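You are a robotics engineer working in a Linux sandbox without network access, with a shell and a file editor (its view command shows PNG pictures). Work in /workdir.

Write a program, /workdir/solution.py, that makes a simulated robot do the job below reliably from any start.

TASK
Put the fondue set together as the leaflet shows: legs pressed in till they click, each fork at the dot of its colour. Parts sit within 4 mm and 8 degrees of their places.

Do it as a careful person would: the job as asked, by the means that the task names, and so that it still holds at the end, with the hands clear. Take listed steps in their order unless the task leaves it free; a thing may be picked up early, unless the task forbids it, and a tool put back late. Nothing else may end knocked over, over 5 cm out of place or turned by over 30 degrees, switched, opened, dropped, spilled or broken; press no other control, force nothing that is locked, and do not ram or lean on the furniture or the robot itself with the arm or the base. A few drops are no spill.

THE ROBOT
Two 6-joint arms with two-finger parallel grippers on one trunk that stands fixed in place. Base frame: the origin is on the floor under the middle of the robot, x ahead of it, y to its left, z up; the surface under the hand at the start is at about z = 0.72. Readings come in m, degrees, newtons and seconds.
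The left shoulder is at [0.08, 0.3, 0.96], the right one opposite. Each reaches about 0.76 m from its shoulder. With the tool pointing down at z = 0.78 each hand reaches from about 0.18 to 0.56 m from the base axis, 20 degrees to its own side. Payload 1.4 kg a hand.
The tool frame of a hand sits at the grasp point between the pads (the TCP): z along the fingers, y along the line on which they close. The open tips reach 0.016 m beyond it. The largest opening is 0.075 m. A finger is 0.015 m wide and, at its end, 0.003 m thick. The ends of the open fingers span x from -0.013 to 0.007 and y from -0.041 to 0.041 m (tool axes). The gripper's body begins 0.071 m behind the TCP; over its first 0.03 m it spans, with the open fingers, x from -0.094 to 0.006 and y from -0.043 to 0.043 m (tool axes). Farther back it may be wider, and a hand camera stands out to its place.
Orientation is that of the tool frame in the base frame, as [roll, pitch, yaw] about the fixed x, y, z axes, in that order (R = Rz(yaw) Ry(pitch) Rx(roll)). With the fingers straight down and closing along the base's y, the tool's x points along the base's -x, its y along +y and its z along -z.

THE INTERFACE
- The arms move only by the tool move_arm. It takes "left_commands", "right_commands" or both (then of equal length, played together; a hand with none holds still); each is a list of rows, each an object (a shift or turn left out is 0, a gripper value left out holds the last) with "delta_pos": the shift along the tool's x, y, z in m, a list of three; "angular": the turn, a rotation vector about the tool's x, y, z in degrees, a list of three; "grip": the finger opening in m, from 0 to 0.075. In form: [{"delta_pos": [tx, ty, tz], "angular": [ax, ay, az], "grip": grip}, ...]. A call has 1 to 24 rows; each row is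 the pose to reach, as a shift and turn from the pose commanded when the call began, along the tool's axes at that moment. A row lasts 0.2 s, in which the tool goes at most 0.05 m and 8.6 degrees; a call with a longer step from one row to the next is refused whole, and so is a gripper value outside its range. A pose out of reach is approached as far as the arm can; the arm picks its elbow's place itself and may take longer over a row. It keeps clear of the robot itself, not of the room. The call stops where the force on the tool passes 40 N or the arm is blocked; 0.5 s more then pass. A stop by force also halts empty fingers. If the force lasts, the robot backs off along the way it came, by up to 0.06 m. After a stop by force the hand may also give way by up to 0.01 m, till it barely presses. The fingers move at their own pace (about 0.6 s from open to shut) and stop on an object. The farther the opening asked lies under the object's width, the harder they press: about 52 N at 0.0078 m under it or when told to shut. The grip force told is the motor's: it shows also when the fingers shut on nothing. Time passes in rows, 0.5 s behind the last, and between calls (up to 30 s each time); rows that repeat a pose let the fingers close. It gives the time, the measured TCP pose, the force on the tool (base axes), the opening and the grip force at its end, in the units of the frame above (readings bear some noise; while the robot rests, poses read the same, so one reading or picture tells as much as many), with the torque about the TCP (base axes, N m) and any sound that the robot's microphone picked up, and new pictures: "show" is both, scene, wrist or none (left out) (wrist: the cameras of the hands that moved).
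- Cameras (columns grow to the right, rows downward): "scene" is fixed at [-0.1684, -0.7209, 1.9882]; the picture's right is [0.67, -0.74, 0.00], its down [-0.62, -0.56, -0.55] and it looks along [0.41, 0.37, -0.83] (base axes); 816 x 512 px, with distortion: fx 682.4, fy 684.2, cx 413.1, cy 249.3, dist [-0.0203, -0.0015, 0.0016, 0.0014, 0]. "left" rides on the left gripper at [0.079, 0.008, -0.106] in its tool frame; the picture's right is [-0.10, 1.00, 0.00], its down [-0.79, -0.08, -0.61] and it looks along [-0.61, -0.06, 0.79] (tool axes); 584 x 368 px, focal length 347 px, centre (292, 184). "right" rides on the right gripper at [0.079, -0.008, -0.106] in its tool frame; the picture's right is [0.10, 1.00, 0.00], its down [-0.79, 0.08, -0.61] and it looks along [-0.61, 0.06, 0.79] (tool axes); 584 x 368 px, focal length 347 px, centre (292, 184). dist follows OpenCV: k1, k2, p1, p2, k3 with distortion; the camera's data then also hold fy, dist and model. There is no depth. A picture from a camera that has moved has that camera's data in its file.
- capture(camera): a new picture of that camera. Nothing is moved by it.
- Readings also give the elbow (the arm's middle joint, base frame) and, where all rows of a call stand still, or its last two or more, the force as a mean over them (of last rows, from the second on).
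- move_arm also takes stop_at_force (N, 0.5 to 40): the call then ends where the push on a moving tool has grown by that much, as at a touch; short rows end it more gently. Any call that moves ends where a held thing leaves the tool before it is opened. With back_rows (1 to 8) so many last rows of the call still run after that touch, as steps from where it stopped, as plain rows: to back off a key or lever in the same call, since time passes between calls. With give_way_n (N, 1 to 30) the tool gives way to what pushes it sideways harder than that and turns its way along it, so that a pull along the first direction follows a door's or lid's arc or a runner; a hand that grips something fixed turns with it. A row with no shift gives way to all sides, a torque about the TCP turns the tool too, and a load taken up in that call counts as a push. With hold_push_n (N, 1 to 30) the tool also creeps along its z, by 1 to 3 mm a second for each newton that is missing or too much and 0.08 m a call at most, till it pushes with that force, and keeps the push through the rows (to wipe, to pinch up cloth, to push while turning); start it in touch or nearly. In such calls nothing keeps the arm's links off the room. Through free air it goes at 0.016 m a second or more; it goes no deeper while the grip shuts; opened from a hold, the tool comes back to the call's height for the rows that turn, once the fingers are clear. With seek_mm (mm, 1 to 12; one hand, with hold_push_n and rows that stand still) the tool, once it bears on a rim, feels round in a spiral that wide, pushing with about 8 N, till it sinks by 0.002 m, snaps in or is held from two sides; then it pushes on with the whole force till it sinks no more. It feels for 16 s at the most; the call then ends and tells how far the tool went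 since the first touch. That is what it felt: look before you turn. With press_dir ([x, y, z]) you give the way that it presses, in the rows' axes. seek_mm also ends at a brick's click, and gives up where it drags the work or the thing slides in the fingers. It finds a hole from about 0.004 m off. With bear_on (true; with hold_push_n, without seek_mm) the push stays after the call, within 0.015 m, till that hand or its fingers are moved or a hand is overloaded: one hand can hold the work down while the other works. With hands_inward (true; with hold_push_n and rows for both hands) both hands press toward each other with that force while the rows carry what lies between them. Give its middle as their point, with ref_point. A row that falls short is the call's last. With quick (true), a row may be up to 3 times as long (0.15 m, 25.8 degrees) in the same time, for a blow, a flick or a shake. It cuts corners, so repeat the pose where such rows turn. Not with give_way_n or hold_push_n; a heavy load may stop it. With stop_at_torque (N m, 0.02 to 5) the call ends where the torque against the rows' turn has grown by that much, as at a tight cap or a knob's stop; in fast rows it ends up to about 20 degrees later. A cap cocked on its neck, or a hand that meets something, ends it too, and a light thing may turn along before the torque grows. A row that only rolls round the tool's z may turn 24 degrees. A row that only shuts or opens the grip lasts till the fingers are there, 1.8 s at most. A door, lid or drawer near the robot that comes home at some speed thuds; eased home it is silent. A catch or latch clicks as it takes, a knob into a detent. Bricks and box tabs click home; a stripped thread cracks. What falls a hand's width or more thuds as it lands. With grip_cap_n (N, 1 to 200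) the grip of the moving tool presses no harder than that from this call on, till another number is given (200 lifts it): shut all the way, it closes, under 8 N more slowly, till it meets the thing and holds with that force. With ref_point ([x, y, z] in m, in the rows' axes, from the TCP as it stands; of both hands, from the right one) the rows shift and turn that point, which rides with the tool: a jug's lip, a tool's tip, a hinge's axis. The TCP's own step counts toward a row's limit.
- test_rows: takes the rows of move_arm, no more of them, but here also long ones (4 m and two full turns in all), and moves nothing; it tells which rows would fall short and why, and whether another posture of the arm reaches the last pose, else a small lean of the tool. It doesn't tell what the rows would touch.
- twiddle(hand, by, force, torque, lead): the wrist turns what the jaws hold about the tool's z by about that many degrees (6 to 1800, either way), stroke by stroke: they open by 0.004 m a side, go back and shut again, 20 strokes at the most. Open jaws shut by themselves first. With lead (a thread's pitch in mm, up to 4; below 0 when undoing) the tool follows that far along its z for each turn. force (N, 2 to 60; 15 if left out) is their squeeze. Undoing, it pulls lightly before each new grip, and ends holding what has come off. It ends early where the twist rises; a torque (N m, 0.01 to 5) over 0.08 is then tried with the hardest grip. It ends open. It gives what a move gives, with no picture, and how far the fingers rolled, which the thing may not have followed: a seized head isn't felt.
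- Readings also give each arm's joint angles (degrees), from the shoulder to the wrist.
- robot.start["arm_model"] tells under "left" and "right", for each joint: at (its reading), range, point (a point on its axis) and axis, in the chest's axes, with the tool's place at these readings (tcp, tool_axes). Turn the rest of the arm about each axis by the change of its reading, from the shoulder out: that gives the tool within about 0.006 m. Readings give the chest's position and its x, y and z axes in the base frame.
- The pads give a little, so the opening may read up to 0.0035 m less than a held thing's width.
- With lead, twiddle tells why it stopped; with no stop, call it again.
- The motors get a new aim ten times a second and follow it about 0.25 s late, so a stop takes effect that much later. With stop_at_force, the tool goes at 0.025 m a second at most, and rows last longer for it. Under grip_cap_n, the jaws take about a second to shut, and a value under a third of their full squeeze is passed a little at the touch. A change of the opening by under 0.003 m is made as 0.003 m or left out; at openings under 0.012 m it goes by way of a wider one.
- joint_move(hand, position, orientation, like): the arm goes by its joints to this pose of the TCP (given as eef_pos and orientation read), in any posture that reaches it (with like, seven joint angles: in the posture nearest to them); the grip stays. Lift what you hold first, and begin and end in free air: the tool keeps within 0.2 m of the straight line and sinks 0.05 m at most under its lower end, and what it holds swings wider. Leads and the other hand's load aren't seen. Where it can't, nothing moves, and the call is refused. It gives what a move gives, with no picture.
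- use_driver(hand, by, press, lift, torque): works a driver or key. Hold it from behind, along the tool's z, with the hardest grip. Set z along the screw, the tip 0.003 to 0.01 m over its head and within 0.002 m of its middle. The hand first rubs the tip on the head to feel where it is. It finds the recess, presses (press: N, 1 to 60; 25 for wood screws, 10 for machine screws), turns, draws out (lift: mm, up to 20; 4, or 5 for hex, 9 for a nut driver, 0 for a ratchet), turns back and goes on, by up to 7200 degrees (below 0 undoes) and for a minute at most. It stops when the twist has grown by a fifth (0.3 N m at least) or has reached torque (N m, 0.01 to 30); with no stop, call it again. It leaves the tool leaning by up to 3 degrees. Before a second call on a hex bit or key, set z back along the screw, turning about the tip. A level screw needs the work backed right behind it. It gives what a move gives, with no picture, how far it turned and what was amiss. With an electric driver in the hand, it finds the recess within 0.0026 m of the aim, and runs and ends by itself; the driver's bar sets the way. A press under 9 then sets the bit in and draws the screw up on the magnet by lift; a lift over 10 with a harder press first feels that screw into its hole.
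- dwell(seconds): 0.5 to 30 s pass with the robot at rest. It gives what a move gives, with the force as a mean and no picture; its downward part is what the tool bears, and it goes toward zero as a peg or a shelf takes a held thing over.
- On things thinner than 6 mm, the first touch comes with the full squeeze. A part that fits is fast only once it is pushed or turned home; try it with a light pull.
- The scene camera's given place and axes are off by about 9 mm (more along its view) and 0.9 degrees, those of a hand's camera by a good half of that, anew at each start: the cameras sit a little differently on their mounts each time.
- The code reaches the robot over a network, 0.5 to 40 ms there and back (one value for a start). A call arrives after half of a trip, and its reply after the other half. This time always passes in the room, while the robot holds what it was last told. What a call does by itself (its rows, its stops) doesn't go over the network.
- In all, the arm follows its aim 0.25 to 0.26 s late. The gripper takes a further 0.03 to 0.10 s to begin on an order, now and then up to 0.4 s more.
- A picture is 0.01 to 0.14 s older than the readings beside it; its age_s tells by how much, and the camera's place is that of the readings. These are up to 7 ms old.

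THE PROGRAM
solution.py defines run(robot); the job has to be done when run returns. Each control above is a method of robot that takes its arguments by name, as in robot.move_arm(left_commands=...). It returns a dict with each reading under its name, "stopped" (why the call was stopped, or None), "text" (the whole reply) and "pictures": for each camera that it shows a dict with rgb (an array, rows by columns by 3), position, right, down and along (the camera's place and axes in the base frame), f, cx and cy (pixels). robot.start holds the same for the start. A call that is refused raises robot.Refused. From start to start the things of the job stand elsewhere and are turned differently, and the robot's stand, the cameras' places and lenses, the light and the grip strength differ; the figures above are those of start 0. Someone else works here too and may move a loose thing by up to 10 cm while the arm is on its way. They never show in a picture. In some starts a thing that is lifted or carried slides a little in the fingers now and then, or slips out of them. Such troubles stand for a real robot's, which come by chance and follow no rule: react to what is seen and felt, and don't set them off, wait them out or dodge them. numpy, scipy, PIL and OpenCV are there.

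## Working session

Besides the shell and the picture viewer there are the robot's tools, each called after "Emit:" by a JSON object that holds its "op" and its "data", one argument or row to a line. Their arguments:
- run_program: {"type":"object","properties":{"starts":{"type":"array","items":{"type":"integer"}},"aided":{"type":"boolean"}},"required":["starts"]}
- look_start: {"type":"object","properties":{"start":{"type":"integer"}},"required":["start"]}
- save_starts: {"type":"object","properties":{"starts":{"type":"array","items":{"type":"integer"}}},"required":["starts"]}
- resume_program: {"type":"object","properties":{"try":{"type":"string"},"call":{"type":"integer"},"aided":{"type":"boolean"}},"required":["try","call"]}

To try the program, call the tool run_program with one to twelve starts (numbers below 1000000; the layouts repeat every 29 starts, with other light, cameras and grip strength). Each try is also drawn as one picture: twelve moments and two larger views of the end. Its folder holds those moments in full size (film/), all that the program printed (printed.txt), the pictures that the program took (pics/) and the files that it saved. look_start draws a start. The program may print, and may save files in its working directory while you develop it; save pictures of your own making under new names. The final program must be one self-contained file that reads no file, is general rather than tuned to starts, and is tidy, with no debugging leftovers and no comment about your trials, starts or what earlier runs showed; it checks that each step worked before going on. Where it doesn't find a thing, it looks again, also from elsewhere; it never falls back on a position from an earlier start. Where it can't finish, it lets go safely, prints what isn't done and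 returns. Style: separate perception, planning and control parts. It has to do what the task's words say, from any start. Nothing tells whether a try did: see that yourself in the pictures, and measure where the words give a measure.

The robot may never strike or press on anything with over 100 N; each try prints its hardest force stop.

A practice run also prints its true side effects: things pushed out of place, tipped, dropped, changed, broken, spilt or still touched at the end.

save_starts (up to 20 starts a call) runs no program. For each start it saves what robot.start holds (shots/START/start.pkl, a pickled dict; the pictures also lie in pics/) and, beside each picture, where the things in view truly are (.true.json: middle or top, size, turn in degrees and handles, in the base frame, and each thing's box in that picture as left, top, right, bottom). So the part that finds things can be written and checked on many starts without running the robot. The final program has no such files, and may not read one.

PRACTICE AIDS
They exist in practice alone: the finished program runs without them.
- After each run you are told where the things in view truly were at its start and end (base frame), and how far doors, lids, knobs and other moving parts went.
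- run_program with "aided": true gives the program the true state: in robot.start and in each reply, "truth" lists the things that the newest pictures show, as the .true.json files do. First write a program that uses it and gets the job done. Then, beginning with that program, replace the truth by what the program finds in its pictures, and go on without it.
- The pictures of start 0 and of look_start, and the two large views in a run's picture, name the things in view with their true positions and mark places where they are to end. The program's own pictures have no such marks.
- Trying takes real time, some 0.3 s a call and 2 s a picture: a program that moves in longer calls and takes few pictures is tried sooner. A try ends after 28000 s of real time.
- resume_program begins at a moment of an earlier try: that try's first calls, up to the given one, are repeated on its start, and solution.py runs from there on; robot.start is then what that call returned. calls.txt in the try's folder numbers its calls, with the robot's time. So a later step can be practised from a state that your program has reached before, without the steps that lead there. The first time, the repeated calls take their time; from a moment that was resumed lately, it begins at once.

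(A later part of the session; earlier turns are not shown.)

```bash
cd /workdir && cat src/i_hands.py
```

```text
from h_eyes import *

# =============================================================================
# Control: taking a part, setting it down, and fitting it into its place
# =============================================================================

HOVER = 0.0025            # how far over the lip of its place a part is lined up
SPOTS = lattice((0.0036, 0.0036, 0), 0.0003)      # where its place may truly be, from where the cameras put it
SEEN = 0.35               # the share of a part's edges that shows if it is where it is thought to be


class Worker(Explorer):
    """Handles one part at a time."""

    def __init__(self, robot):
        super().__init__(robot)
        self.doubts = 0           # how many looks in a row have not shown the base where it should be

    def look(self, arm):
        """A view from a hand's camera. Where it shows the base, that corrects what is thought of the arm."""
        scene, view = self.scene, self.snap(arm)
        if any(orient(view, anchors, 0.006, scene.things()) is not None for anchors in (scene.assembly(), [scene.base])):
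            self.doubts = 0
            arm.set_bias(step_between(arm.calibration.truth(arm.reading), view.pose @ inverse(arm.mount)))
        elif support([view], scene.base, scene.things())[1] > 120:
            shot('nobase', [view], scene.assembly(), scene.things())  # dev
            log('DOUBT', arm.side)  # dev
            self.doubts += 1
            if self.doubts % 2 == 0:
                raise Lost(scene.base, "the base is not where it was")
        return view

    def inspect(self, arm, part, reach):
        """Finds anew, with a hand's camera, a part that lies in front of the fingers."""
        by_base = BASE.distance(apply(inverse(self.scene.base.pose), [part.middle]))[0] < 0.05
        view, before = self.look(arm) if by_base else self.snap(arm), part.pose
        share = track([view], part, self.scene.things(), (reach, reach, 0.004), 1 if part.stuck else 8)
        log('inspect', part.name, share, 'moved', (part.place - before[:3, 3]) / MM, 'tilt', tilt_of(part.pose), 'bias', arm.bias[:3] / MM)  # dev
        shot('inspect', [view], [part, self.scene.base], self.scene.things())  # dev
        if share is not None and share < 0.4:
            part.pose = before
            raise Lost(part, f"the {part.name} is not where it was")

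    def approach(self, part, transfer):
        """Brings the open hand over a part and looks at it. Returns whether the part lies as the plan has it."""
        arm, stop, before = self.arms[transfer.side], transfer.take, part.pose
        self.make_way(arm)
        arm.grip(stop.gap)
        self.go(arm, shifted(stop.tool, stop.away))
        self.inspect(arm, part, 0.01)
        stop.tool = part.pose @ inverse(before) @ stop.tool
        return apart(before, part.pose)[0] < 0.003 and before[:3, 2] @ part.pose[:3, 2] > np.cos(np.radians(3))

    def take(self, part, transfer):
        """Goes down to a part, grips it and lifts it free."""
        arm, stop, grip = self.arms[transfer.side], transfer.take, transfer.grip
        hold = inverse(part.pose) @ stop.tool
        try:
            arm.settle(shifted(stop.tool, stop.away), 0.002, tries=2)
            arm.follow(shifted(stop.tool, unit(stop.away) * 0.008))
            self.inspect(arm, part, 0.004)
            arm.settle(part.pose @ hold, MM)
            log('at grip', (arm.tool[:3, 3] - (part.pose @ hold)[:3, 3]) / MM, arm.force)  # dev
            if arm.miss(part.pose @ hold) > 0.005:
                raise Trouble(f"the fingers do not get to the {part.name}")
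            arm.grip(0)
            log('gap', arm.gap / MM, transfer.grip.width / MM, arm.told('grip_force'), arm.force)  # dev
            if not max(0.3 * grip.width, grip.width - 0.005) < arm.gap < grip.width + 0.003:
                raise Trouble(f"the fingers did not close on the {part.name}")
        except Trouble as trouble:
            arm.grip(stop.gap)
            arm.slide(shifted(stop.tool, stop.away))
            raise Lost(part, str(trouble)) from trouble
        part.origin, part.pose = part.pose, part.pose @ hold @ inverse(grip.shut)
        arm.width = min(grip.width, arm.gap + MM)
        arm.hold(part)
        arm.held[1, 3] -= (arm.held @ grip.shut)[1, 3]
        arm.follow(shifted(arm.tool, stop.lift))
        self.measure(arm, [self.snap(arm)])

    def measure(self, arm, views, bearers=()):
        """Finds how the held part sits in the fingers, and where the parts that are to bear it stand.

        Returns whether the views agree that it is in the fingers.
        """
        part, things, before = arm.part, self.scene.things(), arm.held
        for reach, angles, needed in ((0.006, (-12, -6, 6, 12), SEEN), (0.014, range(-48, 49, 8), LIKELY)):
            part.pose = arm.tool @ arm.held
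            share = track(views, part, things, reach, 3, [arm.tool @ pose(rot_y(angle)) @ arm.held for angle in angles])
            if share is None or share > needed:
                break
        is_seen = share is not None and share > needed
        if not is_seen:
            part.pose = arm.tool @ arm.held
        else:
            priors = {part: (part.pose, spread(2, 2)), **{body: (body.pose, spread((1, 1, 0.7), 0.7)) for body in bearers}}
            if len(views) > 1:
                priors.update({view: (view.pose, spread(1.5, 0.3)) for view in views})
            fit(list(product(views, [part, self.scene.base, *bearers])), priors, things, (1.5, 1, 1))
            arm.set_bias(step_between(arm.calibration.truth(arm.reading), views[0].pose @ inverse(arm.mount)), False)
            arm.hold(part)
        log('measure', len(views), share, 'slid', (arm.held - before)[:3, 3] / MM, turn_of(arm.held[:3, :3] @ before[:3, :3].T), 'bias', arm.bias[:3] / MM, 'gap', arm.gap / MM)  # dev
        shot('measure', views, [part, self.scene.base, *bearers], things)  # dev
        return is_seen or share is None

    def let_go(self, arm, stop):
        arm.hold(None)
        arm.grip(stop.gap)
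        arm.slide(shifted(arm.tool, stop.away / 3))
        arm.follow(shifted(arm.tool, stop.away * 2 / 3))

    def set_down(self, arm, places):
        """Sets the held part down at the first of these poses that its grip allows."""
        part, bodies = arm.part, self.scene.obstacles(arm.part)
        slopes = (0, 7, 14, 22, 32) if part.kind.is_rod else (0,)     # a rod may have to be leant on its lower end
        stops = (Station(arm, part.kind, raised(sloped(part.kind, T, slope), height), bodies, grips=[arm.grasp]).best(0)
                 for height in (0, 0.01, 0.025) for slope in slopes for T in places)
        stop = next(filter(None, stops), None)
        if not stop:
            raise Trouble(f"there is no place to put the {part.name} down")
        rest = stop.tool @ arm.held
        log('set down', part.name, rest[:3, 3] / MM, tilt_of(rest))  # dev
        self.make_way(arm)
        self.go(arm, shifted(stop.tool, stop.lift))
        self.measure(arm, [self.snap(arm)])
        arm.follow(raised(rest, 0.005) @ inverse(arm.held))
        arm.press(3, 9)
        self.let_go(arm, stop)
        middle = Body(part.shape, rest).middle
        level = align(rest[:3, 2], rest[:3, 2] * (1, 1, 0)) if part.kind.is_rod else np.eye(3)
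        part.pose = part.kind.resting(level @ rest[:3, :3], np.r_[middle[:2], self.scene.ground([middle])])
        self.inspect(arm, part, 0.01)

    def deliver(self, arm, seat):
        """Sets the held part in its place, lets go and backs off."""
        part = arm.part
        stops = (seat_station(arm, seat, self.scene.obstacles(part), [arm.grasp], drop).best(0) for drop in part.kind.drops)
        stop = next(filter(None, stops), None)
        if not stop:
            raise Misheld(f"the {part.name} cannot be put in as it sits in the fingers")
        fitting = FITTINGS.get(part.name, Fitting)(self, arm, seat, stop)
        self.make_way(arm)
        self.go(arm, fitting.goal(seat.clear + 0.008))
        arm.claims = [stop.tool, shifted(stop.tool, stop.away)]
        try:
            fitting.put_in()
            self.let_go(arm, stop)
        except Trouble:
            if arm.part:
                fitting.withdraw(seat.clear + 0.008)
            raise
        finally:
            arm.claims = []
        if not fitting.is_home():
            raise Lost(part, f"the {part.name} did not stay in its place")
        part.seat = seat

    def drag_base(self, arm, hold, way):
        """Pinches the base, the tool's pose on it being hold, and slides it by this way."""
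        base, back = self.scene.base, pose(p=(0, 0, -0.04))
        self.make_way(arm)
        arm.grip(0.04)
        self.go(arm, base.pose @ hold @ back)
        self.look(arm)
        try:
            arm.follow(base.pose @ hold)
            arm.settle(base.pose @ hold, MM)
            arm.grip(0)
            if arm.gap < 0.008:
                raise Trouble("the fingers did not close on the base")
            hold = inverse(base.pose) @ arm.tool
            arm.drag_along(way)
            log('dragged', (arm.tool[:3, 3] - (base.pose @ hold)[:3, 3] - way) / MM, arm.force, arm.gap / MM)  # dev
            self.scene.move_base(arm.tool @ inverse(hold))
        finally:
            arm.grip(0.04)
            log('released', (arm.tool[:3, 3] - (base.pose @ hold)[:3, 3]) / MM, arm.force)  # dev
            arm.slide(arm.tool @ back)


class Fitting:
    """One hand puts a part into its place while the other one's camera watches."""

    ATTEMPTS = 6

    def __init__(self, worker, arm, seat, stop):
        self.worker, self.arm, self.seat, self.part, self.kind = worker, arm, seat, arm.part, seat.kind
        self.eye, self.watching = worker.arms[other(arm.side)], False
        release = inverse(seat.pose) @ stop.tool @ arm.held
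        self.spin, self.drop = pose(release[:3, :3]), release[2, 3]
        self.bearers = [] if seat.bearer is seat.base else [seat.bearer]
        self.foot = UP * (self.kind.shape.bounds[0, 2] + MM)
        self.levers = self.foot[None]         # the points of the part that have to be lined up
        self.spot, self.chances = np.zeros(3), np.exp(-0.5 * (norm(SPOTS, axis=1) / 0.0012) ** 2)

    def goal(self, height):
        """The tool's pose with the part so high over its place."""
        return raised(self.seat.pose @ self.spin, height) @ inverse(self.arm.held)

    def hover(self):
        """The tool's pose with the part just over the lip of its place, at the spot that is to be tried next."""
        return shifted(self.goal(self.kind.depth + HOVER), self.spot)

    def rule_out(self, offset):
        """Notes that the part did not go in at this offset, and picks the likeliest spot that is left."""
        play = self.kind.play
        self.chances *= 1 - 0.85 * np.exp(-(norm(SPOTS[:, :2] - offset[:2], axis=1) / play) ** 4)
        fits = np.exp(-norm(SPOTS[:, None] - SPOTS, axis=2) ** 2 / (play ** 2 + (0.7 * MM) ** 2))
        self.spot = SPOTS[(fits @ self.chances).argmax()]

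    @property
    def offset(self):
        """From its place to the part's lower end."""
        return apply(self.part.pose, self.foot) - apply(self.seat.pose, self.foot)

    def watch(self, swing=0, slant=50):
        """Points the free hand's camera at where the part meets its place. Returns whether it could."""
        skin = self.part.skin
        rim = skin[skin[:, 2] < skin[:, 2].min() + (0.06 if self.kind.name == "fork" else 0.008)]
        rim = rim[::max(1, len(rim) // 12)]
        points = np.vstack([rim, rim - UP * (self.offset[2] - self.kind.depth)])
        direction = looking(bearing(points.mean(0) - SHOULDER[self.eye.side]) + swing, slant)
        moved = self.worker.aim(self.eye, points, 0.17 + 0.6 * np.ptp(rim[:, 0]), direction, self.part, self.seat.bearer)
        self.watching |= moved
        return moved

    def views(self):
        return [self.worker.look(arm) for arm in (self.arm, self.eye)[:1 + self.watching]]

    def measure(self):
        return self.worker.measure(self.arm, self.views(), self.bearers)

    def settle(self, tool, tolerance, tries):
        return self.arm.settle(tool, tolerance, apply(self.arm.held, self.levers), tries, -UP)

    def withdraw(self, height):
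        """Draws the part straight up till it is so high over its place."""
        if self.offset[2] < height - MM:
            self.arm.follow(raised(self.arm.tool, height - self.offset[2]))

    def line_up(self, attempt):
        """Brings the part just over the lip of its place, by what the cameras show. Returns whether it is there."""
        for n in range(4):
            if not (self.measure() or self.watch(30 * (-1) ** attempt) and self.measure()):
                raise Trouble(f"the {self.part.name} is not to be seen in the fingers")
            miss = norm(self.offset[:2] - self.spot[:2])
            log('hover', self.offset / MM, 'tilt', tilt_of(self.part.pose), 'yaw', wrap(yaw_of(self.part.pose) - yaw_of(self.seat.pose @ self.spin)))  # dev
            if miss > 0.003:
                self.withdraw(self.kind.depth + 0.004)
                self.arm.slide(self.goal(max(self.offset[2], self.kind.depth + 0.005 + miss / 3)))
            if miss < 0.008 and not self.settle(self.hover(), 0.15 * MM + 0.3 * self.kind.play, 4):
                self.withdraw(self.kind.depth + 0.012)
            elif (n or attempt) and miss < (0.003 if n < 2 else 0.005):
                log('settled', self.offset / MM, 'tilt', tilt_of(self.part.pose), self.arm.force)  # dev
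                return True
        return False

    def is_in(self):
        """Whether the part, under a light push, has sunk below the lip of its place."""
        return self.offset[2] < self.kind.depth - min(0.005, 0.5 * self.kind.depth + 0.0012)

    def enter(self, attempt):
        """Lets the part down at one spot after another, the likeliest first. Returns whether it went in."""
        for n in range(2 + attempt):
            if n:
                self.withdraw(self.kind.depth + HOVER + MM)
                self.settle(self.hover(), 0.7 * MM, 2)
            self.arm.press(4, 8)
            log('pecked', self.offset / MM, 'tilt', tilt_of(self.part.pose), self.arm.force)  # dev
            if self.is_in():
                return True
            self.rule_out(self.offset)
        return False

    def lower(self):
        """Takes a part that is past the lip all the way down. Returns whether it is seen to be there."""
        if self.offset[2] > 0.0005:
            self.arm.press(4, 6 + int(self.offset[2] / 0.0016))
            log('pressed', self.offset / MM, 'tilt', tilt_of(self.part.pose), self.arm.force)  # dev
        is_seen = self.measure()
        log('down', self.offset / MM, 'tilt', tilt_of(self.part.pose))  # dev
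        return is_seen and self.offset[2] < 0.0025 and norm(self.offset[:2]) < 0.006

    def put_in(self):
        self.watch()
        for attempt in range(self.ATTEMPTS):
            if self.line_up(attempt) and self.enter(attempt) and self.lower():
                return
            self.withdraw(self.kind.depth + HOVER + 0.003)
        raise Misheld(f"the {self.part.name} does not go into its place")

    def is_home(self):
        """Whether the part, let go, is seen to sit in its place."""
        views, scene = self.views(), self.worker.scene
        left_at, self.part.pose = self.part.pose, self.seat.pose @ self.spin
        share = track(views, self.part, scene.things(), 0.006, 3, [left_at])
        log('PLACED', self.part.name, share, self.offset / MM, 'tilt', tilt_of(self.part.pose), 'yaw', wrap(yaw_of(self.part.pose) - yaw_of(self.seat.pose)))  # dev
        shot('placed', views, [self.part, scene.base, *self.bearers], scene.things())  # dev
        return share is None or share > SEEN and self.seat.holds(self.part.pose)


class TinFitting(Fitting):
    """The fingers would meet the burner's rim, so the tin is let go just over the burner's floor."""

    def lower(self):
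        if self.offset[2] > self.drop + MM:
            self.arm.slide(raised(self.arm.tool, self.drop - self.offset[2]))
        is_seen = self.measure()
        log('down', self.offset / MM, 'tilt', tilt_of(self.part.pose))  # dev
        return is_seen and self.offset[2] < self.drop + 0.004 and norm(self.offset[:2]) < 0.005


class CoverFitting(Fitting):
    """The cover fits too closely to be let down level."""

    ATTEMPTS, LEAN, OUT, DRAW = 8, 8.0, 0.0025, 0.004

    def enter(self, attempt):
        """Lets one side down outside the burner's rim, draws it against the rim, and levels the cover."""
        arm = self.arm
        way = unit(arm.tool[:3, 1] * (1, 1, 0)) * (-1) ** attempt
        level = self.goal(self.kind.depth + HOVER) @ arm.held

        def tool(aside, lean):
            return nudged(level, np.r_[way * aside, np.cross(UP, way) * np.radians(lean)]) @ inverse(arm.held)

        self.settle(tool(self.OUT, self.LEAN), 0.7 * MM, 3)
        arm.press(3, 4, [*(tool(aside, self.LEAN) for aside in np.linspace(self.OUT, -self.DRAW, 7)),
                         *(tool(-self.DRAW, lean) for lean in np.linspace(self.LEAN, 0, 7)),
                         *(tool(aside, 0) for aside in np.linspace(-self.DRAW, 0, 6))])
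        log('hooked', self.offset / MM, 'tilt', tilt_of(self.part.pose), arm.force)  # dev
        return self.is_in()


class LegFitting(Fitting):
    """A leg is home only once it has clicked."""

    def __init__(self, worker, *arguments):
        super().__init__(worker, *arguments)
        self.clicks = worker.link.clicks

    def lower(self):
        self.arm.press(4, 6 + max(0, int(self.offset[2] / 0.0016)))
        for force in (26, 30):
            if self.worker.link.clicks == self.clicks and self.offset[2] < 0.006:
                self.arm.press(force, 10)
                log('clicked', force, self.offset / MM, 'tilt', tilt_of(self.part.pose), self.arm.force, re.findall('heard.*', self.arm.link.reply['text']))  # dev
        return self.worker.link.clicks > self.clicks


class ForkFitting(Fitting):
    """A fork's tip is out of its own hand's sight, so the other hand looks at it from two sides."""

    ATTEMPTS = 14

    def __init__(self, *arguments):
        super().__init__(*arguments)
        self.swings = [-45 * SIGN[self.eye.side], 25 * SIGN[self.eye.side]]

    def watch(self, swing=0, slant=60):
        self.swings.reverse()
        return super().watch(swing + self.swings[0], slant)

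    def measure(self):
        views = self.views()
        if self.watch():
            views.append(self.worker.look(self.eye))
        return self.worker.measure(self.arm, views)

    def enter(self, attempt):
        """Lets the fork down once: a push turns it in the fingers, so it has to be looked at before the next."""
        offset = self.offset
        self.arm.press(2.5, 8)
        log('pecked', self.offset / MM, 'tilt', tilt_of(self.part.pose), self.arm.force)  # dev
        if not self.is_in():
            self.rule_out(offset)
        return self.is_in()

    def sink(self, height):
        """Lets the fork down, under a light push, till it is so high over its place. Returns whether it got there."""
        while self.offset[2] > height:
            before = self.offset[2]
            self.arm.press(3, 5 + min(4, int((before - height) / 0.004)))
            log('sunk', self.offset / MM, 'tilt', tilt_of(self.part.pose), self.arm.force)  # dev
            if self.offset[2] > height:
                if before - self.offset[2] < 0.004:
                    return False
                self.arm.slide(self.goal(self.offset[2]))
        return True

    def lower(self):
        if not (self.sink(self.kind.depth - 0.03) and self.measure()):
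            return False
        mouth = self.seat.pose[:3, 3] - self.part.place
        log('in hole', np.cross(mouth, self.part.pose[:3, 2]) / MM, 'tilt', tilt_of(self.part.pose))  # dev
        if norm(np.cross(mouth, self.part.pose[:3, 2])) > 0.005:
            return False
        self.arm.slide(self.goal(self.offset[2]))
        self.sink(0.002)
        is_seen = self.worker.measure(self.arm, self.views())
        log('down', self.offset / MM, 'tilt', tilt_of(self.part.pose))  # dev
        return is_seen and norm(self.part.place - self.seat.pose[:3, 3]) < 0.008


class RingFitting(Fitting):
    """The ring's three eyes have to go over the legs' pins at once."""

    def __init__(self, worker, *arguments):
        super().__init__(worker, *arguments)
        self.bearers = worker.scene.named("leg")
        self.levers = np.insert(np.subtract(SOCKETS, CENTRE) * MM, 2, 0, axis=1)


FITTINGS = {"tin": TinFitting, "cover": CoverFitting, "leg": LegFitting, "fork": ForkFitting, "ring": RingFitting}
```

```bash
cd /workdir && cat src/j_job.py devsolution.py build.py src/head.txt src/devhooks.py
```

```text
from i_hands import *

# =============================================================================
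# Control: the job, step by step
# =============================================================================


class Job(Worker):
    """Puts the set together."""

    MOST_TROUBLES, MOST_STEPS = 25, 200

    def __init__(self, robot):
        super().__init__(robot)
        self.planner = Planner(self.arms.values(), self.scene)
        self.seats = {}                   # the places of the steps that have been begun
        self.lost = []                    # the things that have to be found again
        self.errands = []                 # the place for the part in hand, once for each try that is left
        self.shut_in = []                 # the parts for which the base has been dragged aside
        self.dragged = np.zeros(3)        # how far the hands have moved the base
        self.pushes = 0                   # how often they have tried to push it back
        self.is_checked = True            # whether the finished set has been looked over

    def read_colours(self, seats):
        """Gives each place in the rail the fork that has the colour of its dot."""
        arm, scene, forks = self.arms["right"], self.scene, self.scene.named("fork")
        rack, caps, dots = Body(FULL_RACK, scene.rack.pose), [None] * 6, [None] * 6
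        self.make_way(arm)
        for swing, slant in ((0, 50), (25, 35), (-25, 60)):
            points = np.array([apply(fork.pose, UP * 0.075) for fork in forks])
            if self.aim(arm, points, 0.27, looking(yaw_of(scene.rack.pose) - 60 + swing, slant + 5), *forks):
                view = self.snap(arm)
                if orient(view, [rack], 0.008) is not None:
                    caps = [cap_tint(view, fork, scene.things(fork)) if tint is None else tint for fork, tint in zip(forks, caps)]
                shot('caps', [view], [rack])  # dev
            points = apply(scene.base.pose, np.insert(DOTS, 2, RAIL + 1, axis=1) * MM)
            if self.aim(arm, points, 0.27, looking(yaw_of(scene.base.pose) + swing, slant - 5)):
                view = self.look(arm)
                dots = [dot_tint(view, scene.base, dot, scene.things()) if tint is None else tint for dot, tint in zip(DOTS, dots)]
                shot('dots', [view], [scene.base])  # dev
            if all(tint is not None for tint in caps + dots):
                for seat, k in zip(seats, match_colours(caps, dots)):
                    seat.wants = forks[k]
                log('colours', match_colours(caps, dots), 'caps', np.array(caps) * 10, 'dots', np.array(dots) * 10)  # dev
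                return
        raise Trouble("the colours of the forks and the dots are not all to be seen")

    def open_seats(self):
        """The empty places of the first step that is not done."""
        for name in STEPS:
            if name not in self.seats:
                seats = self.scene.seats(name)
                if name == "fork":
                    self.read_colours(seats)
                self.seats[name] = sorted(seats, key=lambda seat: -seat.at[0] if name != "fork" else -seat.at[1])
            seats = [seat for seat in self.seats[name] if all(part.seat is not seat for part in self.scene.parts)]
            if seats:
                return seats
        return []

    def fetch(self, plan):
        """Takes a part as the plan, a function, says; plans anew if the part lies otherwise. Returns the Transfer."""
        for _ in range(2):
            part, transfer = plan()
            if not transfer:
                raise Trouble(f"there is no way to take the {part.name}")
            log('====', part.name, transfer.side, transfer.cost, 'from', part.place / MM, 'lean', 180 - tilt_of(transfer.take.tool), 'grip', transfer.grip.tool[:3, 3] / MM, 'open', transfer.take.gap / MM)  # dev
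            self.planner.tried.append((part, transfer.side, transfer.grip))
            if self.approach(part, transfer):
                break
            self.planner.tried.pop()
        self.take(part, transfer)
        return transfer

    def park(self, part, transfer):
        """Takes a part and puts it down where it is better placed."""
        transfers, self.errands = [transfer], []
        transfer = self.fetch(lambda: (part, transfers.pop() if transfers else self.planner.between(part, transfer.rest)))
        self.set_down(self.arms[transfer.side], [transfer.rest, *self.planner.parking_places(part, transfer.rest[:3, 3])])
        checkpoint('park')  # dev

    def shift_base(self, goal):
        haul, before = self.planner.haul(goal), self.scene.base.place
        log('==== haul', (goal[:3, 3] - before) / MM, haul and (haul[0].side, haul[1][:3, 3] / MM, 180 - tilt_of(haul[1])))  # dev
        self.lost.append(self.scene.base)
        self.drag_base(*haul, goal[:3, 3] - before)
        self.dragged += self.scene.base.place - before
        checkpoint('haul')  # dev

    def drag_base_aside(self, part):
        """Moves the base if it keeps the hands from a part. Returns whether it was moved."""
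        goal = self.planner.base_aside(part)
        if goal is not None:
            self.shut_in = [part, *(waiting for waiting in self.shut_in if waiting is not part)]
            self.shift_base(goal)
        return goal is not None

    def bring_out(self, part):
        """Parks a part for which the base has made way, so that the base can go back."""
        if not self.drag_base_aside(part):
            home = Body(BASE_BULK, shifted(self.scene.base.pose, -self.dragged))
            relay = self.planner.relay(part, self.scene.seats(part.name)[0] if not STEPS[part.name][0] else None, avoid=[home])
            if relay:
                self.park(part, relay)
            self.shut_in.remove(part)

    def push_base_back(self):
        """Slides the base back to about where it stood, as far as there is room."""
        self.pushes += 1
        for rest in (0.008, 0.02, 0.03):
            goal = shifted(self.scene.base.pose, unit(self.dragged) * rest - self.dragged)
            if self.planner.haul(goal):
                return self.shift_base(goal)

    def free(self, part):
        """Moves what keeps the hands from a part, if anything does. Returns whether something was moved."""
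        blocker = self.planner.blocker(part)
        transfer = blocker and self.planner.relay(blocker, avoid=[Body(ELBOW_ROOM, pose(p=part.middle))])
        if transfer:
            self.park(blocker, transfer)
        return bool(transfer) or self.drag_base_aside(part)

    def fill(self, seats):
        """Takes up a part for the first of these seats, or does what has to be done before that."""
        planner = self.planner
        is_first_leg = seats[0].kind.name == "leg" and len(seats) == seats[0].kind.count
        if is_first_leg and any(self.drag_base_aside(part) for part in self.scene.loose() if not part.stuck):
            return            # the base is best dragged by an empty socket
        part, transfer = planner.direct(seats)
        cost = transfer.cost if transfer else np.inf
        if cost > planner.EASY and not (part.stuck and transfer):
            if self.free(part):
                return
            relay = planner.relay(part, seats[0], cost - planner.RELAY)
            if relay:
                self.park(part, relay)
                return
        plans, self.errands = [(part, transfer)], [seats[0]] * 3
        self.fetch(lambda: plans.pop() if plans else planner.direct(seats))

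    def find(self, thing):
        """Finds a lost thing again; a part may turn out to sit in its place."""
        if thing is self.scene.base:
            self.relocate_base()
        else:
            taken = [part.seat for part in self.scene.parts]
            seats = [seat for seat in self.seats.get(thing.name, ()) if seat not in taken and seat.wants in (None, thing)]
            self.search(thing, [thing.origin, *(seat.pose for seat in seats)])
            if thing.name != "leg":
                thing.seat = next((seat for seat in seats if seat.holds(thing.pose)), None)
        self.lost.remove(thing)

    def check(self):
        """Looks the set over from several sides; a part that is not in its place counts as lost."""
        scene = self.scene
        views = self.circle(scene.base.middle[None], [(True, 0, 35, 0.33), (False, 0, 40, 0.33), (True, 30, 55, 0.33)],
                            *scene.assembly())
        views = [view for view in views if orient(view, [scene.base], 0.012, scene.things()) is not None]
        for part in scene.assembly()[1:] if views else ():
            seen = Part(part.kind, part.pose)
            share = track(views, seen, scene.things(part), 0.006, 3)
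            log('check', part.name, share, (seen.place - part.seat.pose[:3, 3]) / MM, tilt_of(seen.pose))  # dev
            if share is not None and part.name != "leg" and (share < 0.25 or share > LIKELY and not part.seat.holds(seen.pose)):
                self.lost.append(part)
        shot('check', views, scene.assembly(), scene.things())  # dev
        for part in self.lost:
            part.seat = None
        self.is_checked = True

    def step(self):
        """Does the next thing that is called for. Returns whether there was any."""
        holder = next((arm for arm in self.arms.values() if arm.part), None)
        if self.scene.base in self.lost:
            self.find(self.scene.base)
        elif holder and self.errands:
            self.deliver(holder, self.errands.pop())
            self.is_checked = bool(self.scene.loose())
            checkpoint('placed')  # dev
        elif holder:
            self.set_down(holder, self.planner.parking_places(holder.part, holder.part.middle))
        elif self.lost:
            self.find(self.lost[0])
        elif self.shut_in:
            self.bring_out(self.shut_in[0])
        elif norm(self.dragged) > 0.035 and self.pushes < 3:
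            self.push_base_back()
        elif not self.is_checked:
            self.check()
        elif self.open_seats():
            self.fill(self.open_seats())
        else:
            return False
        return True

    def assemble(self):
        troubles = []
        for _ in range(self.MOST_STEPS):
            try:
                if not self.step():
                    return
            except Trouble as trouble:
                log('Trouble', trouble)  # dev
                troubles.append((str(trouble), len(self.scene.loose())))
                if len(troubles) > self.MOST_TROUBLES or troubles.count(troubles[-1]) > (4 if isinstance(trouble, Lost) else 3):
                    raise
                print(f"Trying again: {trouble}.")
                if isinstance(trouble, Misheld):
                    self.errands = []
                if isinstance(trouble, Lost) and trouble.thing not in self.lost:
                    self.lost.append(trouble.thing)
                checkpoint('trouble')  # dev

    def finish(self):
        """Lets go of what is still held, takes the hands clear and tells what is not done."""
        for arm in self.arms.values():
            with suppress(Trouble):
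                if arm.part:
                    self.set_down(arm, self.planner.parking_places(arm.part, arm.part.middle))
        for arm in self.arms.values():
            with suppress(Trouble):
                self.make_way(arm)
        seated = [part.name for part in self.scene.parts if part.seat]
        undone = [f"{kind.count - seated.count(name)} x {name}" for name, kind in KINDS.items() if seated.count(name) < kind.count]
        print(f"Not in place: {', '.join(undone)}." if undone else "The fondue set is put together.")

    def run(self):
        try:
            if not self.scene.base:  # dev
                self.survey()  # dev
                checkpoint('survey')  # dev
            #final self.survey()
            self.assemble()
        except Trouble as trouble:
            print(f"Giving up: {trouble}.")
        self.finish()
import os;os.environ['OMP_NUM_THREADS']='1';os.environ['OPENBLAS_NUM_THREADS']='1'
import sys,shutil;sys.dont_write_bytecode=True
shutil.copytree('/workdir/src','src',dirs_exist_ok=True);sys.path.insert(0,os.path.abspath('src'))
from j_job import *
import devhooks,devcfg,traceback
cv2.setNumThreads(1);Job.MOST_TROUBLES=10
def run(robot):
    robot=devhooks.Counted(robot)
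    if devcfg.RESUME:
        job,robot.count=devhooks.load(devcfg.RESUME,robot);job.link.reply=robot.start;getattr(devcfg,'patch',lambda j:0)(job)
    else: job=Job(robot)
    devhooks.STATE['job']=job
    try: job.run()
    except SystemExit: pass
    except Exception: devhooks.log(traceback.format_exc());print(traceback.format_exc()[-150:])
"""Joins src/ into one file: python3 build.py OUT"""
import re,sys
mods='a_geometry b_arm c_models d_edges e_perception f_planning g_control h_eyes i_hands j_job'.split()
head=open('/workdir/src/head.txt').read();parts=[]
for m in mods:
    L=[l for l in open(f'/workdir/src/{m}.py').read().split('\n') if not re.match(r'from [a-j]_\w+ import \*',l) and not l.endswith('# dev')]
    parts.append('\n'.join(L).replace('#final ','').strip('\n'))
s=head+'\n\n\n'.join(parts)+'\n\n\ndef run(robot):\n    cv2.setNumThreads(1)\n    Job(robot).run()\n'
s=re.sub(r'\n{4,}','\n\n\n',s)
assert not re.search(r'\b(log|shot|checkpoint)\(',s.replace('np.log(','')) and 'dev' not in s
compile(s,'solution.py','exec');open(sys.argv[1],'w').write(s);print(len(s.split('\n')),'lines')
"""Puts a fondue set together as its leaflet shows.

The hands' cameras fit models of the base and of each part to the edges in their pictures. A planner
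picks hand, grip and path for one part after another. One hand then puts the part in while the
other one watches, and each part is looked at again before the next step is begun.
"""

import os,pickle,time,io,copy
import numpy as np
STATE={'job':None,'n':0}
def fmt(x):
    if isinstance(x,np.ndarray): return np.array2string(x,precision=1,suppress_small=True,separator=',',floatmode='fixed').replace(' ','')
    if isinstance(x,(float,np.floating)): return f'{x:.2f}'
    return str(x)
def log(*a):
    j=STATE['job']
    if j is None: print(*map(fmt,a));return
    with open('log.txt','a') as f: print(f'[{j.robot.count}]',*map(fmt,a),file=f)
def shapes():
    import c_models as M
    d={'kind:'+n:k for n,k in M.KINDS.items()};d.update({'shape:'+n:k.shape for n,k in M.KINDS.items()})
    d.update({'g:'+n:v for n,v in vars(M).items() if isinstance(v,M.Shape)});return d
def dump(obj,f,robot=None):
    ids={id(v):k for k,v in shapes().items()}
    if robot is not None: ids[id(robot)]='robot'
    class P(pickle.Pickler):
        def persistent_id(s,o): return ids.get(id(o))
    with open(f,'wb') as h: P(h).dump(obj)
def load(f,robot=None):
    d=shapes();d['robot']=robot
    class U(pickle.Unpickler):
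        def persistent_load(s,k): return d[k]
    return U(open(f,'rb')).load()
def shot(name,views,bodies,others=()):
    "keeps what a measurement saw, without the pixels"
    j=STATE['job']
    if j is None: return
    vs=[copy.copy(v) for v in views]
    import cv2
    for v in vs: v.rgb=cv2.imencode('.png',v.rgb)[1];v.kept={}
    os.makedirs('shots',exist_ok=True);STATE['n']+=1
    dump((vs,list(bodies),list(others)),f'shots/{j.robot.count:04d}_{name}.pkl')
def checkpoint(name):
    j=STATE['job']
    if j is None: return
    j.link.reply=j.robot.dwell(seconds=.5);dump((j,j.robot.count),f'ck_{j.robot.count}.pkl',j.robot);log('CHECKPOINT',name,'cpu',round(time.process_time()),'t',round(j.link.reply['t']))
    import devcfg
    if getattr(devcfg,'STOP',None)==name: raise SystemExit
class Counted:
    def __init__(s,robot): s.r=robot;s.count=0;s.start=robot.start;s.Refused=robot.Refused
    def __getattr__(s,n):
        f=getattr(s.r,n)
        def g(*a,**k):
            s.count+=1;r=f(*a,**k)
            if n!='capture':
                with open('raw.txt','a') as h: print(s.count,n,{x:y for x,y in k.items() if 'commands' not in x},[(x[:1],len(y)) for x,y in k.items() if 'commands' in x],r.get('stopped'),'|',' ; '.join(l for l in r.get('text','').split('\n') if not any(w in l[:40] for w in ('chest','elbow','joints allow','joint angles','wrist_torque','orientation'))),file=h)
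            return r
        return g
```

```bash
cd /workdir && cat src/f_planning.py
```

```text
from c_models import *

# =============================================================================
# Planning: grips, paths and viewpoints that are in reach and touch nothing
# =============================================================================

SLACK = 2.5               # degrees that every joint keeps from its ends
FAR = 0.03                # clearances beyond this count as equal


def with_radius(points):
    return np.c_[points, np.zeros(len(points))]


class Room:
    """What an arm has to keep clear of."""

    def __init__(self, bodies, floor=TABLE):
        self.bodies, self.floor = [*bodies, TRUNK], floor
        self.backs = [inverse(body.pose) for body in self.bodies]
        corners = np.array([apply(body.pose, list(product(*body.shape.bounds.T))) for body in self.bodies])
        self.low, self.high = corners.min(1) - FAR, corners.max(1) + FAR

    def gaps(self, balls):
        """How far each ball (x, y, z, radius) is from everything."""
        points, radii = balls[..., :3].reshape(-1, 3), balls[..., 3].ravel()
        gaps = np.minimum(points[:, 2] - radii - self.floor, FAR)
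        low, high = points - radii[:, None], points + radii[:, None]
        for k in np.flatnonzero(((self.low < high.max(0)) & (self.high > low.min(0))).all(1)):
            near = np.flatnonzero(((self.low[k] < high) & (self.high[k] > low)).all(1))
            if len(near):
                found = self.bodies[k].shape.distance(apply(self.backs[k], points[near])) - radii[near]
                gaps[near] = np.minimum(gaps[near], found)
        return gaps.reshape(balls.shape[:-1])

    def clearance(self, side, tools, gap, load=None):
        """The least gap of hand, arm and load (points in the tool's frame) at each pose of the tool."""
        local = hand_balls(gap)
        if load is not None:
            local = np.vstack([local, with_radius(load)])
        hand = np.concatenate([apply(tools, local[:, :3]), np.tile(local[:, 3:], (len(tools), 1, 1))], -1)
        return self.gaps(np.concatenate([hand, arm_balls(side, solve(side, tools)[0])], 1)).min(1)


def posture_cost(q, slack):
    """How much a posture is disliked: near the joints' ends or the full stretch, or with a twisted wrist."""
    return 1.5 * np.exp(-slack / 7) + 0.3 * ((q[..., 4] - 90) / 40) ** 2 + 0.3 * (q[..., 5] / 80) ** 2


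def crowding(clearance, wanted):
    return 2 * max(0.0, 1 - clearance / wanted) ** 2


@dataclass
class Stop:
    """A hand at a part, taking it or leaving it."""
    cost: float
    tool: np.ndarray      # the tool's pose with the part at rest
    gap: float            # the opening with which the fingers pass the part
    away: np.ndarray      # the shift of the empty hand to where it is clear of the part
    lift: np.ndarray      # the shift of the full hand to where the part is free


class Station:
    """Finds how one hand can best work at a part that rests at a pose, for each of its grips."""

    def __init__(self, arm, kind, rest, bodies, stuck=0.0, opening=(0.02, 0.011), grips=None):
        self.arm, self.kind, self.rest, self.stuck, self.opening = arm, kind, rest, stuck, opening
        self.grips = grips or kind.grips
        self.room, self.crowded = Room(bodies), Room([*bodies, Body(kind.shape, rest)])
        self.tools = (rest @ pose(rot_z(kind.turns))) @ np.array([grip.tool for grip in self.grips])[:, None]
        centre = pose(attitude(bearing(rest[:3, 3] - SHOULDER[arm.side]), 30), rest[:3, 3])
        error = step_between(centre, arm.reading_for(centre))
        read = pose(turn(np.degrees(error[3:])) @ self.tools[..., :3, :3], self.tools[..., :3, 3] + error[:3])
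        q, slack = solve(arm.side, read)
        self.costs = np.where(slack > SLACK - 2, posture_cost(q, np.maximum(slack, 0)), np.inf)
        self.bounds, self.surcharges = self.costs.min(1), np.array([grip.cost for grip in self.grips], float)
        self.found = {}

    def best(self, index):
        """The cheapest Stop with this grip, or None."""
        if index not in self.found:
            best = None
            for k in np.argsort(self.costs[index]):
                if self.costs[index, k] >= (best.cost if best else np.inf):
                    break
                stop = self.check(self.grips[index], self.tools[index, k], self.costs[index, k])
                if stop and (not best or stop.cost < best.cost):
                    best = stop
            self.found[index] = best
        return self.found[index]

    def check(self, grip, tool, cost):
        side = self.arm.side
        gaps = [min(grip.width + extra, OPEN) for extra in self.opening]
        if self.room.clearance(side, tool[None], gaps[-1])[0] < MM or not self.arm.reaches(tool):
            return None
        inward = -heading(bearing(tool[:3, 3] - SHOULDER[side]))
        load = apply(inverse(grip.shut), self.kind.shape.skin)
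        if self.stuck:
            lifts = [self.rest[:3, 2] * (self.stuck + 0.008)]
        else:
            lifts = [UP * (0.032 if self.kind.name == "tin" else 0.025) + inward * back for back in (0, 0.015, -0.02, 0.035, -0.04)]
        lift, lift_cost = self.way_out(tool, lifts, lambda tools: min(
            self.room.clearance(side, tools, grip.width).min(), 2 * self.room.gaps(with_radius(apply(tools[-1], load))).min()))
        if lift is None:
            return None
        top = apply(self.rest, self.kind.shape.skin)[:, 2].max() - tool[2, 3] + 0.028
        ways = [unit(way) for way in (UP * 0.4 - tool[:3, 2], UP, -tool[:3, 2], UP + inward)]
        aways = [way * min(top / max(way[2], 0.1), 0.055 if way[2] < 0.95 else top) for way in ways]
        best = None
        for n, gap in enumerate(gaps):
            away, away_cost = self.way_out(tool, aways, lambda tools: min(
                self.room.clearance(side, tools, gap).min(), 3 * self.crowded.clearance(side, tools, gap).min()))
            if away is not None and (not best or cost + lift_cost + away_cost + 0.3 * n < best.cost):
                best = Stop(cost + lift_cost + away_cost + 0.3 * n, tool, gap, away, lift)
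                if away_cost < 0.3:
                    break
        return best

    def way_out(self, tool, shifts, clearance_of):
        """The best of these shifts of the tool, and its cost."""
        best = None, np.inf
        for n, shift in enumerate(shifts):
            if 0.15 * n < best[1] and self.arm.reaches(shifted(tool, shift)):
                clearance = clearance_of(shifted(tool, np.linspace(0, 1, 3 + int(norm(shift) / 0.02))[:, None] * shift))
                if clearance > MM and 0.15 * n + crowding(clearance, 0.006) < best[1]:
                    best = shift, 0.15 * n + crowding(clearance, 0.006)
        return best


@dataclass
class Transfer:
    """One hand takes a part and sets it down elsewhere."""
    cost: float
    side: str
    grip: Grip
    take: Stop
    leave: Stop
    rest: np.ndarray      # where the part is to come to rest


def best_transfer(sources, targets, limit=np.inf):
    """The cheapest Transfer under the limit between Stations, which are given for each hand."""
    options = sorted((source.surcharges[k] + source.bounds[k] + target.bounds[k], n, k)
                     for n, (source, target) in enumerate(zip(sources, targets))
                     for k in range(len(source.bounds)))
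    best = None
    for bound, n, k in options:
        if bound >= (best.cost if best else limit):
            break
        take = sources[n].best(k)
        leave = take and targets[n].best(k)
        if leave:
            cost = sources[n].surcharges[k] + take.cost + leave.cost
            if cost < (best.cost if best else limit):
                best = Transfer(cost, sources[n].arm.side, sources[n].grips[k], take, leave, targets[n].rest)
    return best


def sloped(kind, T, slope):
    """The pose of a part that lies at T, once it is lifted by so many degrees about its lower end."""
    foot, R = apply(T, UP * kind.shape.bounds[0, 2]), turn(np.cross(T[:3, 2], UP) * slope)
    return pose(R, foot - R @ foot) @ T


def seat_station(arm, seat, bodies, grips=None, drop=None):
    drop = seat.kind.drops[0] if drop is None else drop
    return Station(arm, seat.kind, raised(seat.pose, drop), bodies, seat.clear - drop, (0.014, 0.008), grips or seat.kind.holds)


class Planner:
    """Chooses which hand brings which part where."""

    EASY = 3.0            # a transfer that costs more is not made if there is a better way
    RELAY = 1.5           # what it costs to put a part down and take it up again

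    def __init__(self, arms, scene):
        self.arms, self.scene = list(arms), scene
        self.tried = []           # the part, hand and grip of each transfer so far; a second try had better differ

    def sources(self, part, *gone):
        """How each hand can take a part where it lies, once some other things are gone."""
        stations = [Station(arm, part.kind, part.pose, self.scene.obstacles(part, *gone), part.stuck) for arm in self.arms]
        for station, (moved, side, grip) in product(stations, self.tried):
            if moved is part and side == station.arm.side:
                station.surcharges += [0.1 + 0.4 * (apart(grip.tool, g.tool)[1] < 8) for g in station.grips]
        return stations

    def effort(self, part, *gone):
        """What it costs to take a part at all."""
        sources = self.sources(part, *gone)
        transfer = best_transfer(sources, sources)
        return (transfer.cost + transfer.grip.cost) / 2 if transfer else np.inf

    def direct(self, seats):
        """The part for the first of these seats, chosen so that the others can follow, and its Transfer or None."""
        parts = [seats[0].wants] if seats[0].wants else self.scene.loose(seats[0].kind.name)
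        sources, transfers = [self.sources(part) for part in parts], []
        for n, seat in enumerate(seats[:len(parts)]):
            bodies = self.scene.obstacles(*parts) + [Body(seat.kind.shape, earlier.pose) for earlier in seats[:n]]
            targets = [seat_station(arm, seat, bodies) for arm in self.arms]
            transfers.append([best_transfer(source, targets) for source in sources])
        costs = [[min(transfer.cost if transfer else np.inf, 2 * self.EASY) for transfer in row] for row in transfers]
        costs[0] = np.multiply(costs[0], 1.3)       # the easy ones first: that makes room for the others
        k = linear_sum_assignment(costs)[1][0]
        return parts[k], transfers[0][k]

    def between(self, part, rest):
        """The Transfer of a part to a pose on bare ground, or None."""
        return best_transfer(self.sources(part), self.stations(part, rest, part.kind.holds))

    def stations(self, part, rest, grips):
        return [Station(arm, part.kind, rest, self.scene.obstacles(part), grips=grips) for arm in self.arms]

    def parking_places(self, part, near, avoid=()):
        """Poses in which a part can rest for a while on bare, level ground; roomy ones near a point first."""
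        scene, kind = self.scene, part.kind
        spots = lattice((0.18, 0.42, 0), 0.03) + (0.43, scene.base.place[1] + 0.03, 0)
        spots[:, 2] = scene.ground(spots)
        room = Room([*scene.things(part), *avoid], -np.inf)
        if kind.is_rod or tilt_of(part.pose) > 135:
            ways = [rot_z(yaw) @ rot_y(90) for yaw in range(0, 360, 45)]
        else:
            ways = rot_z([0] if len(kind.turns) == len(ROUND) else np.arange(0, 360 / len(kind.turns), 40))
        places = []
        for R in ways:
            poses = np.array([kind.resting(R, spot) for spot in spots])
            skins = apply(poses, kind.shape.skin[::max(1, len(kind.shape.skin) // 40)])
            under = scene.ground((spots[:, None] + 1.25 * (skins - spots[:, None])).reshape(-1, 3)).reshape(len(spots), -1)
            space = room.gaps(np.insert(skins, 3, 0.035, axis=2)).min(1) + 0.035
            on_table = TABLE_TOP.distance(apply(inverse(scene.rack.pose), spots)) <= 0
            worth = np.where((np.ptp(under, axis=1) < MM) & (space > 0.012) & on_table,
                             space - 0.1 * norm(spots - near, axis=1), -np.inf)
            for _ in range(max(2, 8 // len(ways))):
                k = worth.argmax()
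                if np.isfinite(worth[k]):
                    places.append((worth[k], poses[k]))
                worth[norm(spots - spots[k], axis=1) < 0.08] = -np.inf
        return [T for _, T in sorted(places, key=lambda place: -place[0])]

    def relay(self, part, seat=None, limit=np.inf, avoid=()):
        """The Transfer to a parking place, chosen so that the part can well go on from there to its seat; or None."""
        sources, bodies, best = self.sources(part), self.scene.obstacles(part), None
        targets = seat and [seat_station(arm, seat, bodies) for arm in self.arms]
        for T in self.parking_places(part, (part.middle + self.scene.base.place) / 2, avoid):
            middles = self.stations(part, T, part.kind.grips)
            first = best_transfer(sources, self.stations(part, T, part.kind.holds), limit)
            second = first and best_transfer(middles, targets or middles, limit - first.cost)
            if second:
                best, limit = first, first.cost + second.cost - 0.3
        return best

    def blocker(self, part):
        """The loose part, if any, that is worth moving to lessen the effort of taking this one."""
        effort = self.effort(part)
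        neighbours = [body for body in self.scene.loose() if effort > self.EASY and body is not part and not body.stuck
                      and norm(body.middle - part.middle) < 0.15 + body.shape.radius]
        efforts = [self.effort(part, body) for body in neighbours]
        return neighbours[np.argmin(efforts)] if min(efforts, default=np.inf) < effort - self.RELAY else None

    def haul(self, goal):
        """The arm, and its tool's pose on the base, that can best drag the base to a pose by a socket or a leg."""
        scene, options = self.scene, []
        way = np.array([between(scene.base.pose, goal, share) for share in np.linspace(0, 1, 6)])
        room, rest = Room(scene.obstacles()), Room(scene.things(*scene.assembly()), -np.inf)
        gaps = rest.gaps(np.insert(apply(way, BASE.skin), 3, 0, axis=2)).min(1)
        if gaps.min() < min(0.008, gaps[0] - MM):
            return None
        for at, tilt, azimuth in product(SOCKETS, (10, 25, 40), range(0, 360, 15)):
            has_leg = any(part.seat and part.seat.at[:2] == at for part in scene.named("leg"))
            hold = pinch((*at, BOARD + (40 if has_leg else 3.5)), azimuth, tilt, 8)
            for arm in self.arms:
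                q, slack = solve(arm.side, way @ hold)
                if slack.min() > 3 * SLACK:
                    lever = np.cross(scene.base.pose[:3, :2] @ at * MM, unit(goal[:3, 3] - scene.base.place))[2]
                    options.append((posture_cost(q, slack).max() + 10 * abs(lever) + has_leg, arm, hold))
        for _, arm, hold in sorted(options, key=lambda option: option[0]):
            approach = scene.base.pose @ hold @ pose(p=np.linspace((0, 0, 0), (0, 0, -0.04), 4))
            if (room.clearance(arm.side, approach, 0.04).min() > 0.003 and all(map(arm.reaches, way @ hold))
                    and rest.clearance(arm.side, way @ hold, 0.04).min() > 0.008):
                return arm, hold
        return None

    def base_aside(self, part):
        """The pose, if any, to which it is worth dragging the base to lessen the effort of taking a part."""
        scene, start, effort = self.scene, self.scene.base.pose, self.effort(part)
        if effort < self.EASY:
            return None
        least, best = self.effort(part, *scene.assembly()), (effort - self.RELAY, None)
        shifts = lattice((0.12, 0.06, 0), (0.02, 0.02, 1))
        for shift in sorted(shifts[shifts[:, 0] <= 0], key=norm)[1:]:
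            if least + 10 * norm(shift) < best[0] and self.haul(shifted(start, shift)):
                scene.move_base(shifted(start, shift))
                best = min(best, (self.effort(part) + 10 * norm(shift), shift), key=lambda b: b[0])
                scene.move_base(start)
        spares = () if best[1] is None else (0.012, 0.006, 0)         # it will not stop just where it should
        return next(filter(self.haul, (shifted(start, best[1] + unit(best[1]) * spare) for spare in spares)), None)


def detours(side, start, goal):
    """Joint angles through which a way from one pose to another might lead."""
    poses = []
    middle = forward(side, (solve(side, start)[0] + solve(side, goal)[0]) / 2)[0]
    for T in (start, goal, middle):
        inward = -heading(bearing(T[:3, 3] - SHOULDER[side]))
        poses += [shifted(T, UP * up + inward * back) for up in (0.025, 0.06, 0.11, 0.17) for back in (0, 0.04, 0.11)]
        poses += [shifted(T, UP * up - inward * 0.05) for up in (0.04, 0.11, 0.17)]
        poses += [shifted(T, -T[:3, 2] * back) for back in (0.04, 0.09)]
        poses += [pose(attitude(bearing(-inward), 30), SHOULDER[side] - inward * out + UP * 0.07) for out in (0.33, 0.45)]
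    q, slack = solve(side, np.array(poses))
    return q[slack > SLACK]


def creep_out(arm, tool, room, gap, load):
    """Joint angles along a chain of short steps that leads from a tight spot up into the open."""
    dice, chain, reading = np.random.default_rng(0), [], arm.reading_for(tool)
    for _ in range(9):
        shifts, turns = dice.normal(0, 0.013, (150, 3)) + UP * 0.012, Rotation.from_rotvec(dice.normal(0, 0.05, (150, 3)))
        q, slack = solve(arm.side, pose(turns.as_matrix() @ reading[:3, :3], reading[:3, 3] + shifts))
        tools = pose(turns.as_matrix() @ tool[:3, :3], tool[:3, 3] + shifts)[slack > SLACK][:50]
        if not len(tools):
            break
        k = np.argmax(0.03 * np.log(np.clip(room.clearance(arm.side, tools, gap, load), 1e-5, 0.022)) + tools[:, 2, 3])
        chain.append(q[slack > SLACK][k])
        tool, reading = tools[k], forward(arm.side, chain[-1])[0]
    return np.reshape(chain, (-1, 6))


class Roadmap:
    """Postures of an arm, the first two being the ends of a way, and the search for that way among them."""

    def __init__(self, arm, q, room, gap, load, cruise):
        self.side, self.q, self.room, self.gap, self.load, self.cruise = arm.side, q, room, gap, load, cruise
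        nodes = forward(arm.side, q)[0]
        self.ends, self.own = nodes[:2], arm.own
        self.errors = np.array([step_between(T, arm.truth_for(T)) for T in nodes])
        self.at_ends = room.clearance(arm.side, np.array([arm.truth_for(T) for T in self.ends]), gap, load)
        self.own_at_ends = min(self.own.clearance(arm.side, self.ends, gap).min() - MM, 0.004)
        self.lengths = norm(nodes[:, None, :3, 3] - nodes[:, :3, 3], axis=2) + 0.0015 * np.abs(q[:, None] - q).max(2)

    def is_clear(self, a, b, margin):
        """Whether a leg keeps the margin and the cruising height; near the ends it may be tighter and lower."""
        share = np.linspace(0, 1, 3 + int(self.lengths[a, b] / 0.018))[:, None]
        read = forward(self.side, self.q[a] + (self.q[b] - self.q[a]) * share)[0]
        error = self.errors[a] + (self.errors[b] - self.errors[a]) * share
        tools = pose(Rotation.from_rotvec(error[:, 3:]).as_matrix() @ read[:, :3, :3], read[:, :3, 3] + error[:, :3])
        offsets = read[:, None, :3, 3] - self.ends[:, :3, 3]
        lowest = self.ends[:, 2, 3] + self.errors[:2, 2] + 0.6 * norm(offsets[..., :2], axis=2) - 0.008
        needed = np.minimum(self.at_ends * 0.7, self.at_ends - MM) + 0.2 * norm(offsets, axis=2) * margin / 0.02
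        return ((tools[:, 2, 3] >= np.minimum(lowest.min(1), self.cruise)).all()
                and (self.room.clearance(self.side, tools, self.gap, self.load) >= np.minimum(needed.min(1), margin)).all()
                and (self.own.clearance(self.side, read, self.gap) >= self.own_at_ends).all())

    def search(self, margin):
        """The postures at the corners of the shortest clear way, or None."""
        costs, passed = self.lengths + 0.05, set()
        for _ in range(300):
            before = dijkstra(costs, indices=1, return_predecessors=True)[1]
            if before[0] < 0:
                break
            way = [0]
            while way[-1] != 1:
                way.append(before[way[-1]])
            for a, b in sorted(set(zip(way, way[1:])) - passed, key=min):
                if not self.is_clear(a, b, margin):
                    costs[a, b] = costs[b, a] = 0
                    break
                passed.add((a, b))
            else:
                return self.q[way]
        return None


def route(arm, goal, room, gap, load=None, cruise=0.81):
    """The joint angles at the corners of a clear way to a pose of the tool, or None."""
    ends = np.array([arm.reading, arm.reading_for(goal)])
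    q = np.vstack([solve(arm.side, ends)[0], detours(arm.side, *ends)])
    for margin, is_tight in ((0.02, False), (0.014, True), (0.009, False), (0.005, False)):
        if is_tight:
            q = np.vstack([q, *(creep_out(arm, T, room, gap, load) for T in (arm.tool, goal))])
        tools = np.array([arm.truth_for(T) for T in forward(arm.side, q)[0]])
        clearances = room.clearance(arm.side, tools, gap, load)
        free = clearances >= min(0.7 * clearances[:2].min(), clearances[:2].min() - MM, margin)
        corners = Roadmap(arm, q[free], room, gap, load, cruise).search(margin)
        if corners is not None:
            return corners
    return None


SIGHT = unit(np.array([-0.42, 0, 0.907]))     # the middle of what the fingers leave free, in the tool's axes


def viewpoints(arm, points, room, distance, direction, screens=()):
    """Poses from which the hand's camera sees most of some points, about from this distance and in this direction."""
    side, target = arm.side, points.mean(0)
    out = bearing(target - SHOULDER[side])
    swing, tilt, far = np.array(list(product(range(-70, 71, 10), range(-30, 71, 10), (0.85, 1, 1.2, 1.45, 1.8)))).T
    R = attitude(out + swing, tilt)
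    cameras = target - R @ SIGHT * (distance * far)[:, None]
    tools = pose(R, cameras - R @ arm.mount[:3, 3])
    q, slack = solve(side, tools)
    costs = posture_cost(q, np.maximum(slack, 0)) + 12 * np.log(far) ** 2 + 12 * (1 - R @ SIGHT @ unit(direction))
    found = []
    for k in np.argsort(costs):
        if len(found) >= 3 and costs[k] > sorted(found)[2][0]:
            break
        if slack[k] > SLACK + 3 and room.clearance(side, tools[k:k + 1], arm.gap)[0] > 0.02 and arm.reaches(tools[k]):
            hidden = np.zeros(len(points), bool)
            for body in screens:
                back = inverse(body.pose)
                hidden |= body.shape.hides(apply(back, cameras[k]), apply(back, points))
            if not hidden.all():
                found.append((costs[k] + 8 * hidden.mean(), k))
    return [tools[k] for _, k in sorted(found)[:3]]


def looking(azimuth, slant):
    """The direction of a look that slants from straight down toward the azimuth."""
    return heading(azimuth) * np.sin(np.radians(slant)) - UP * np.cos(np.radians(slant))
```

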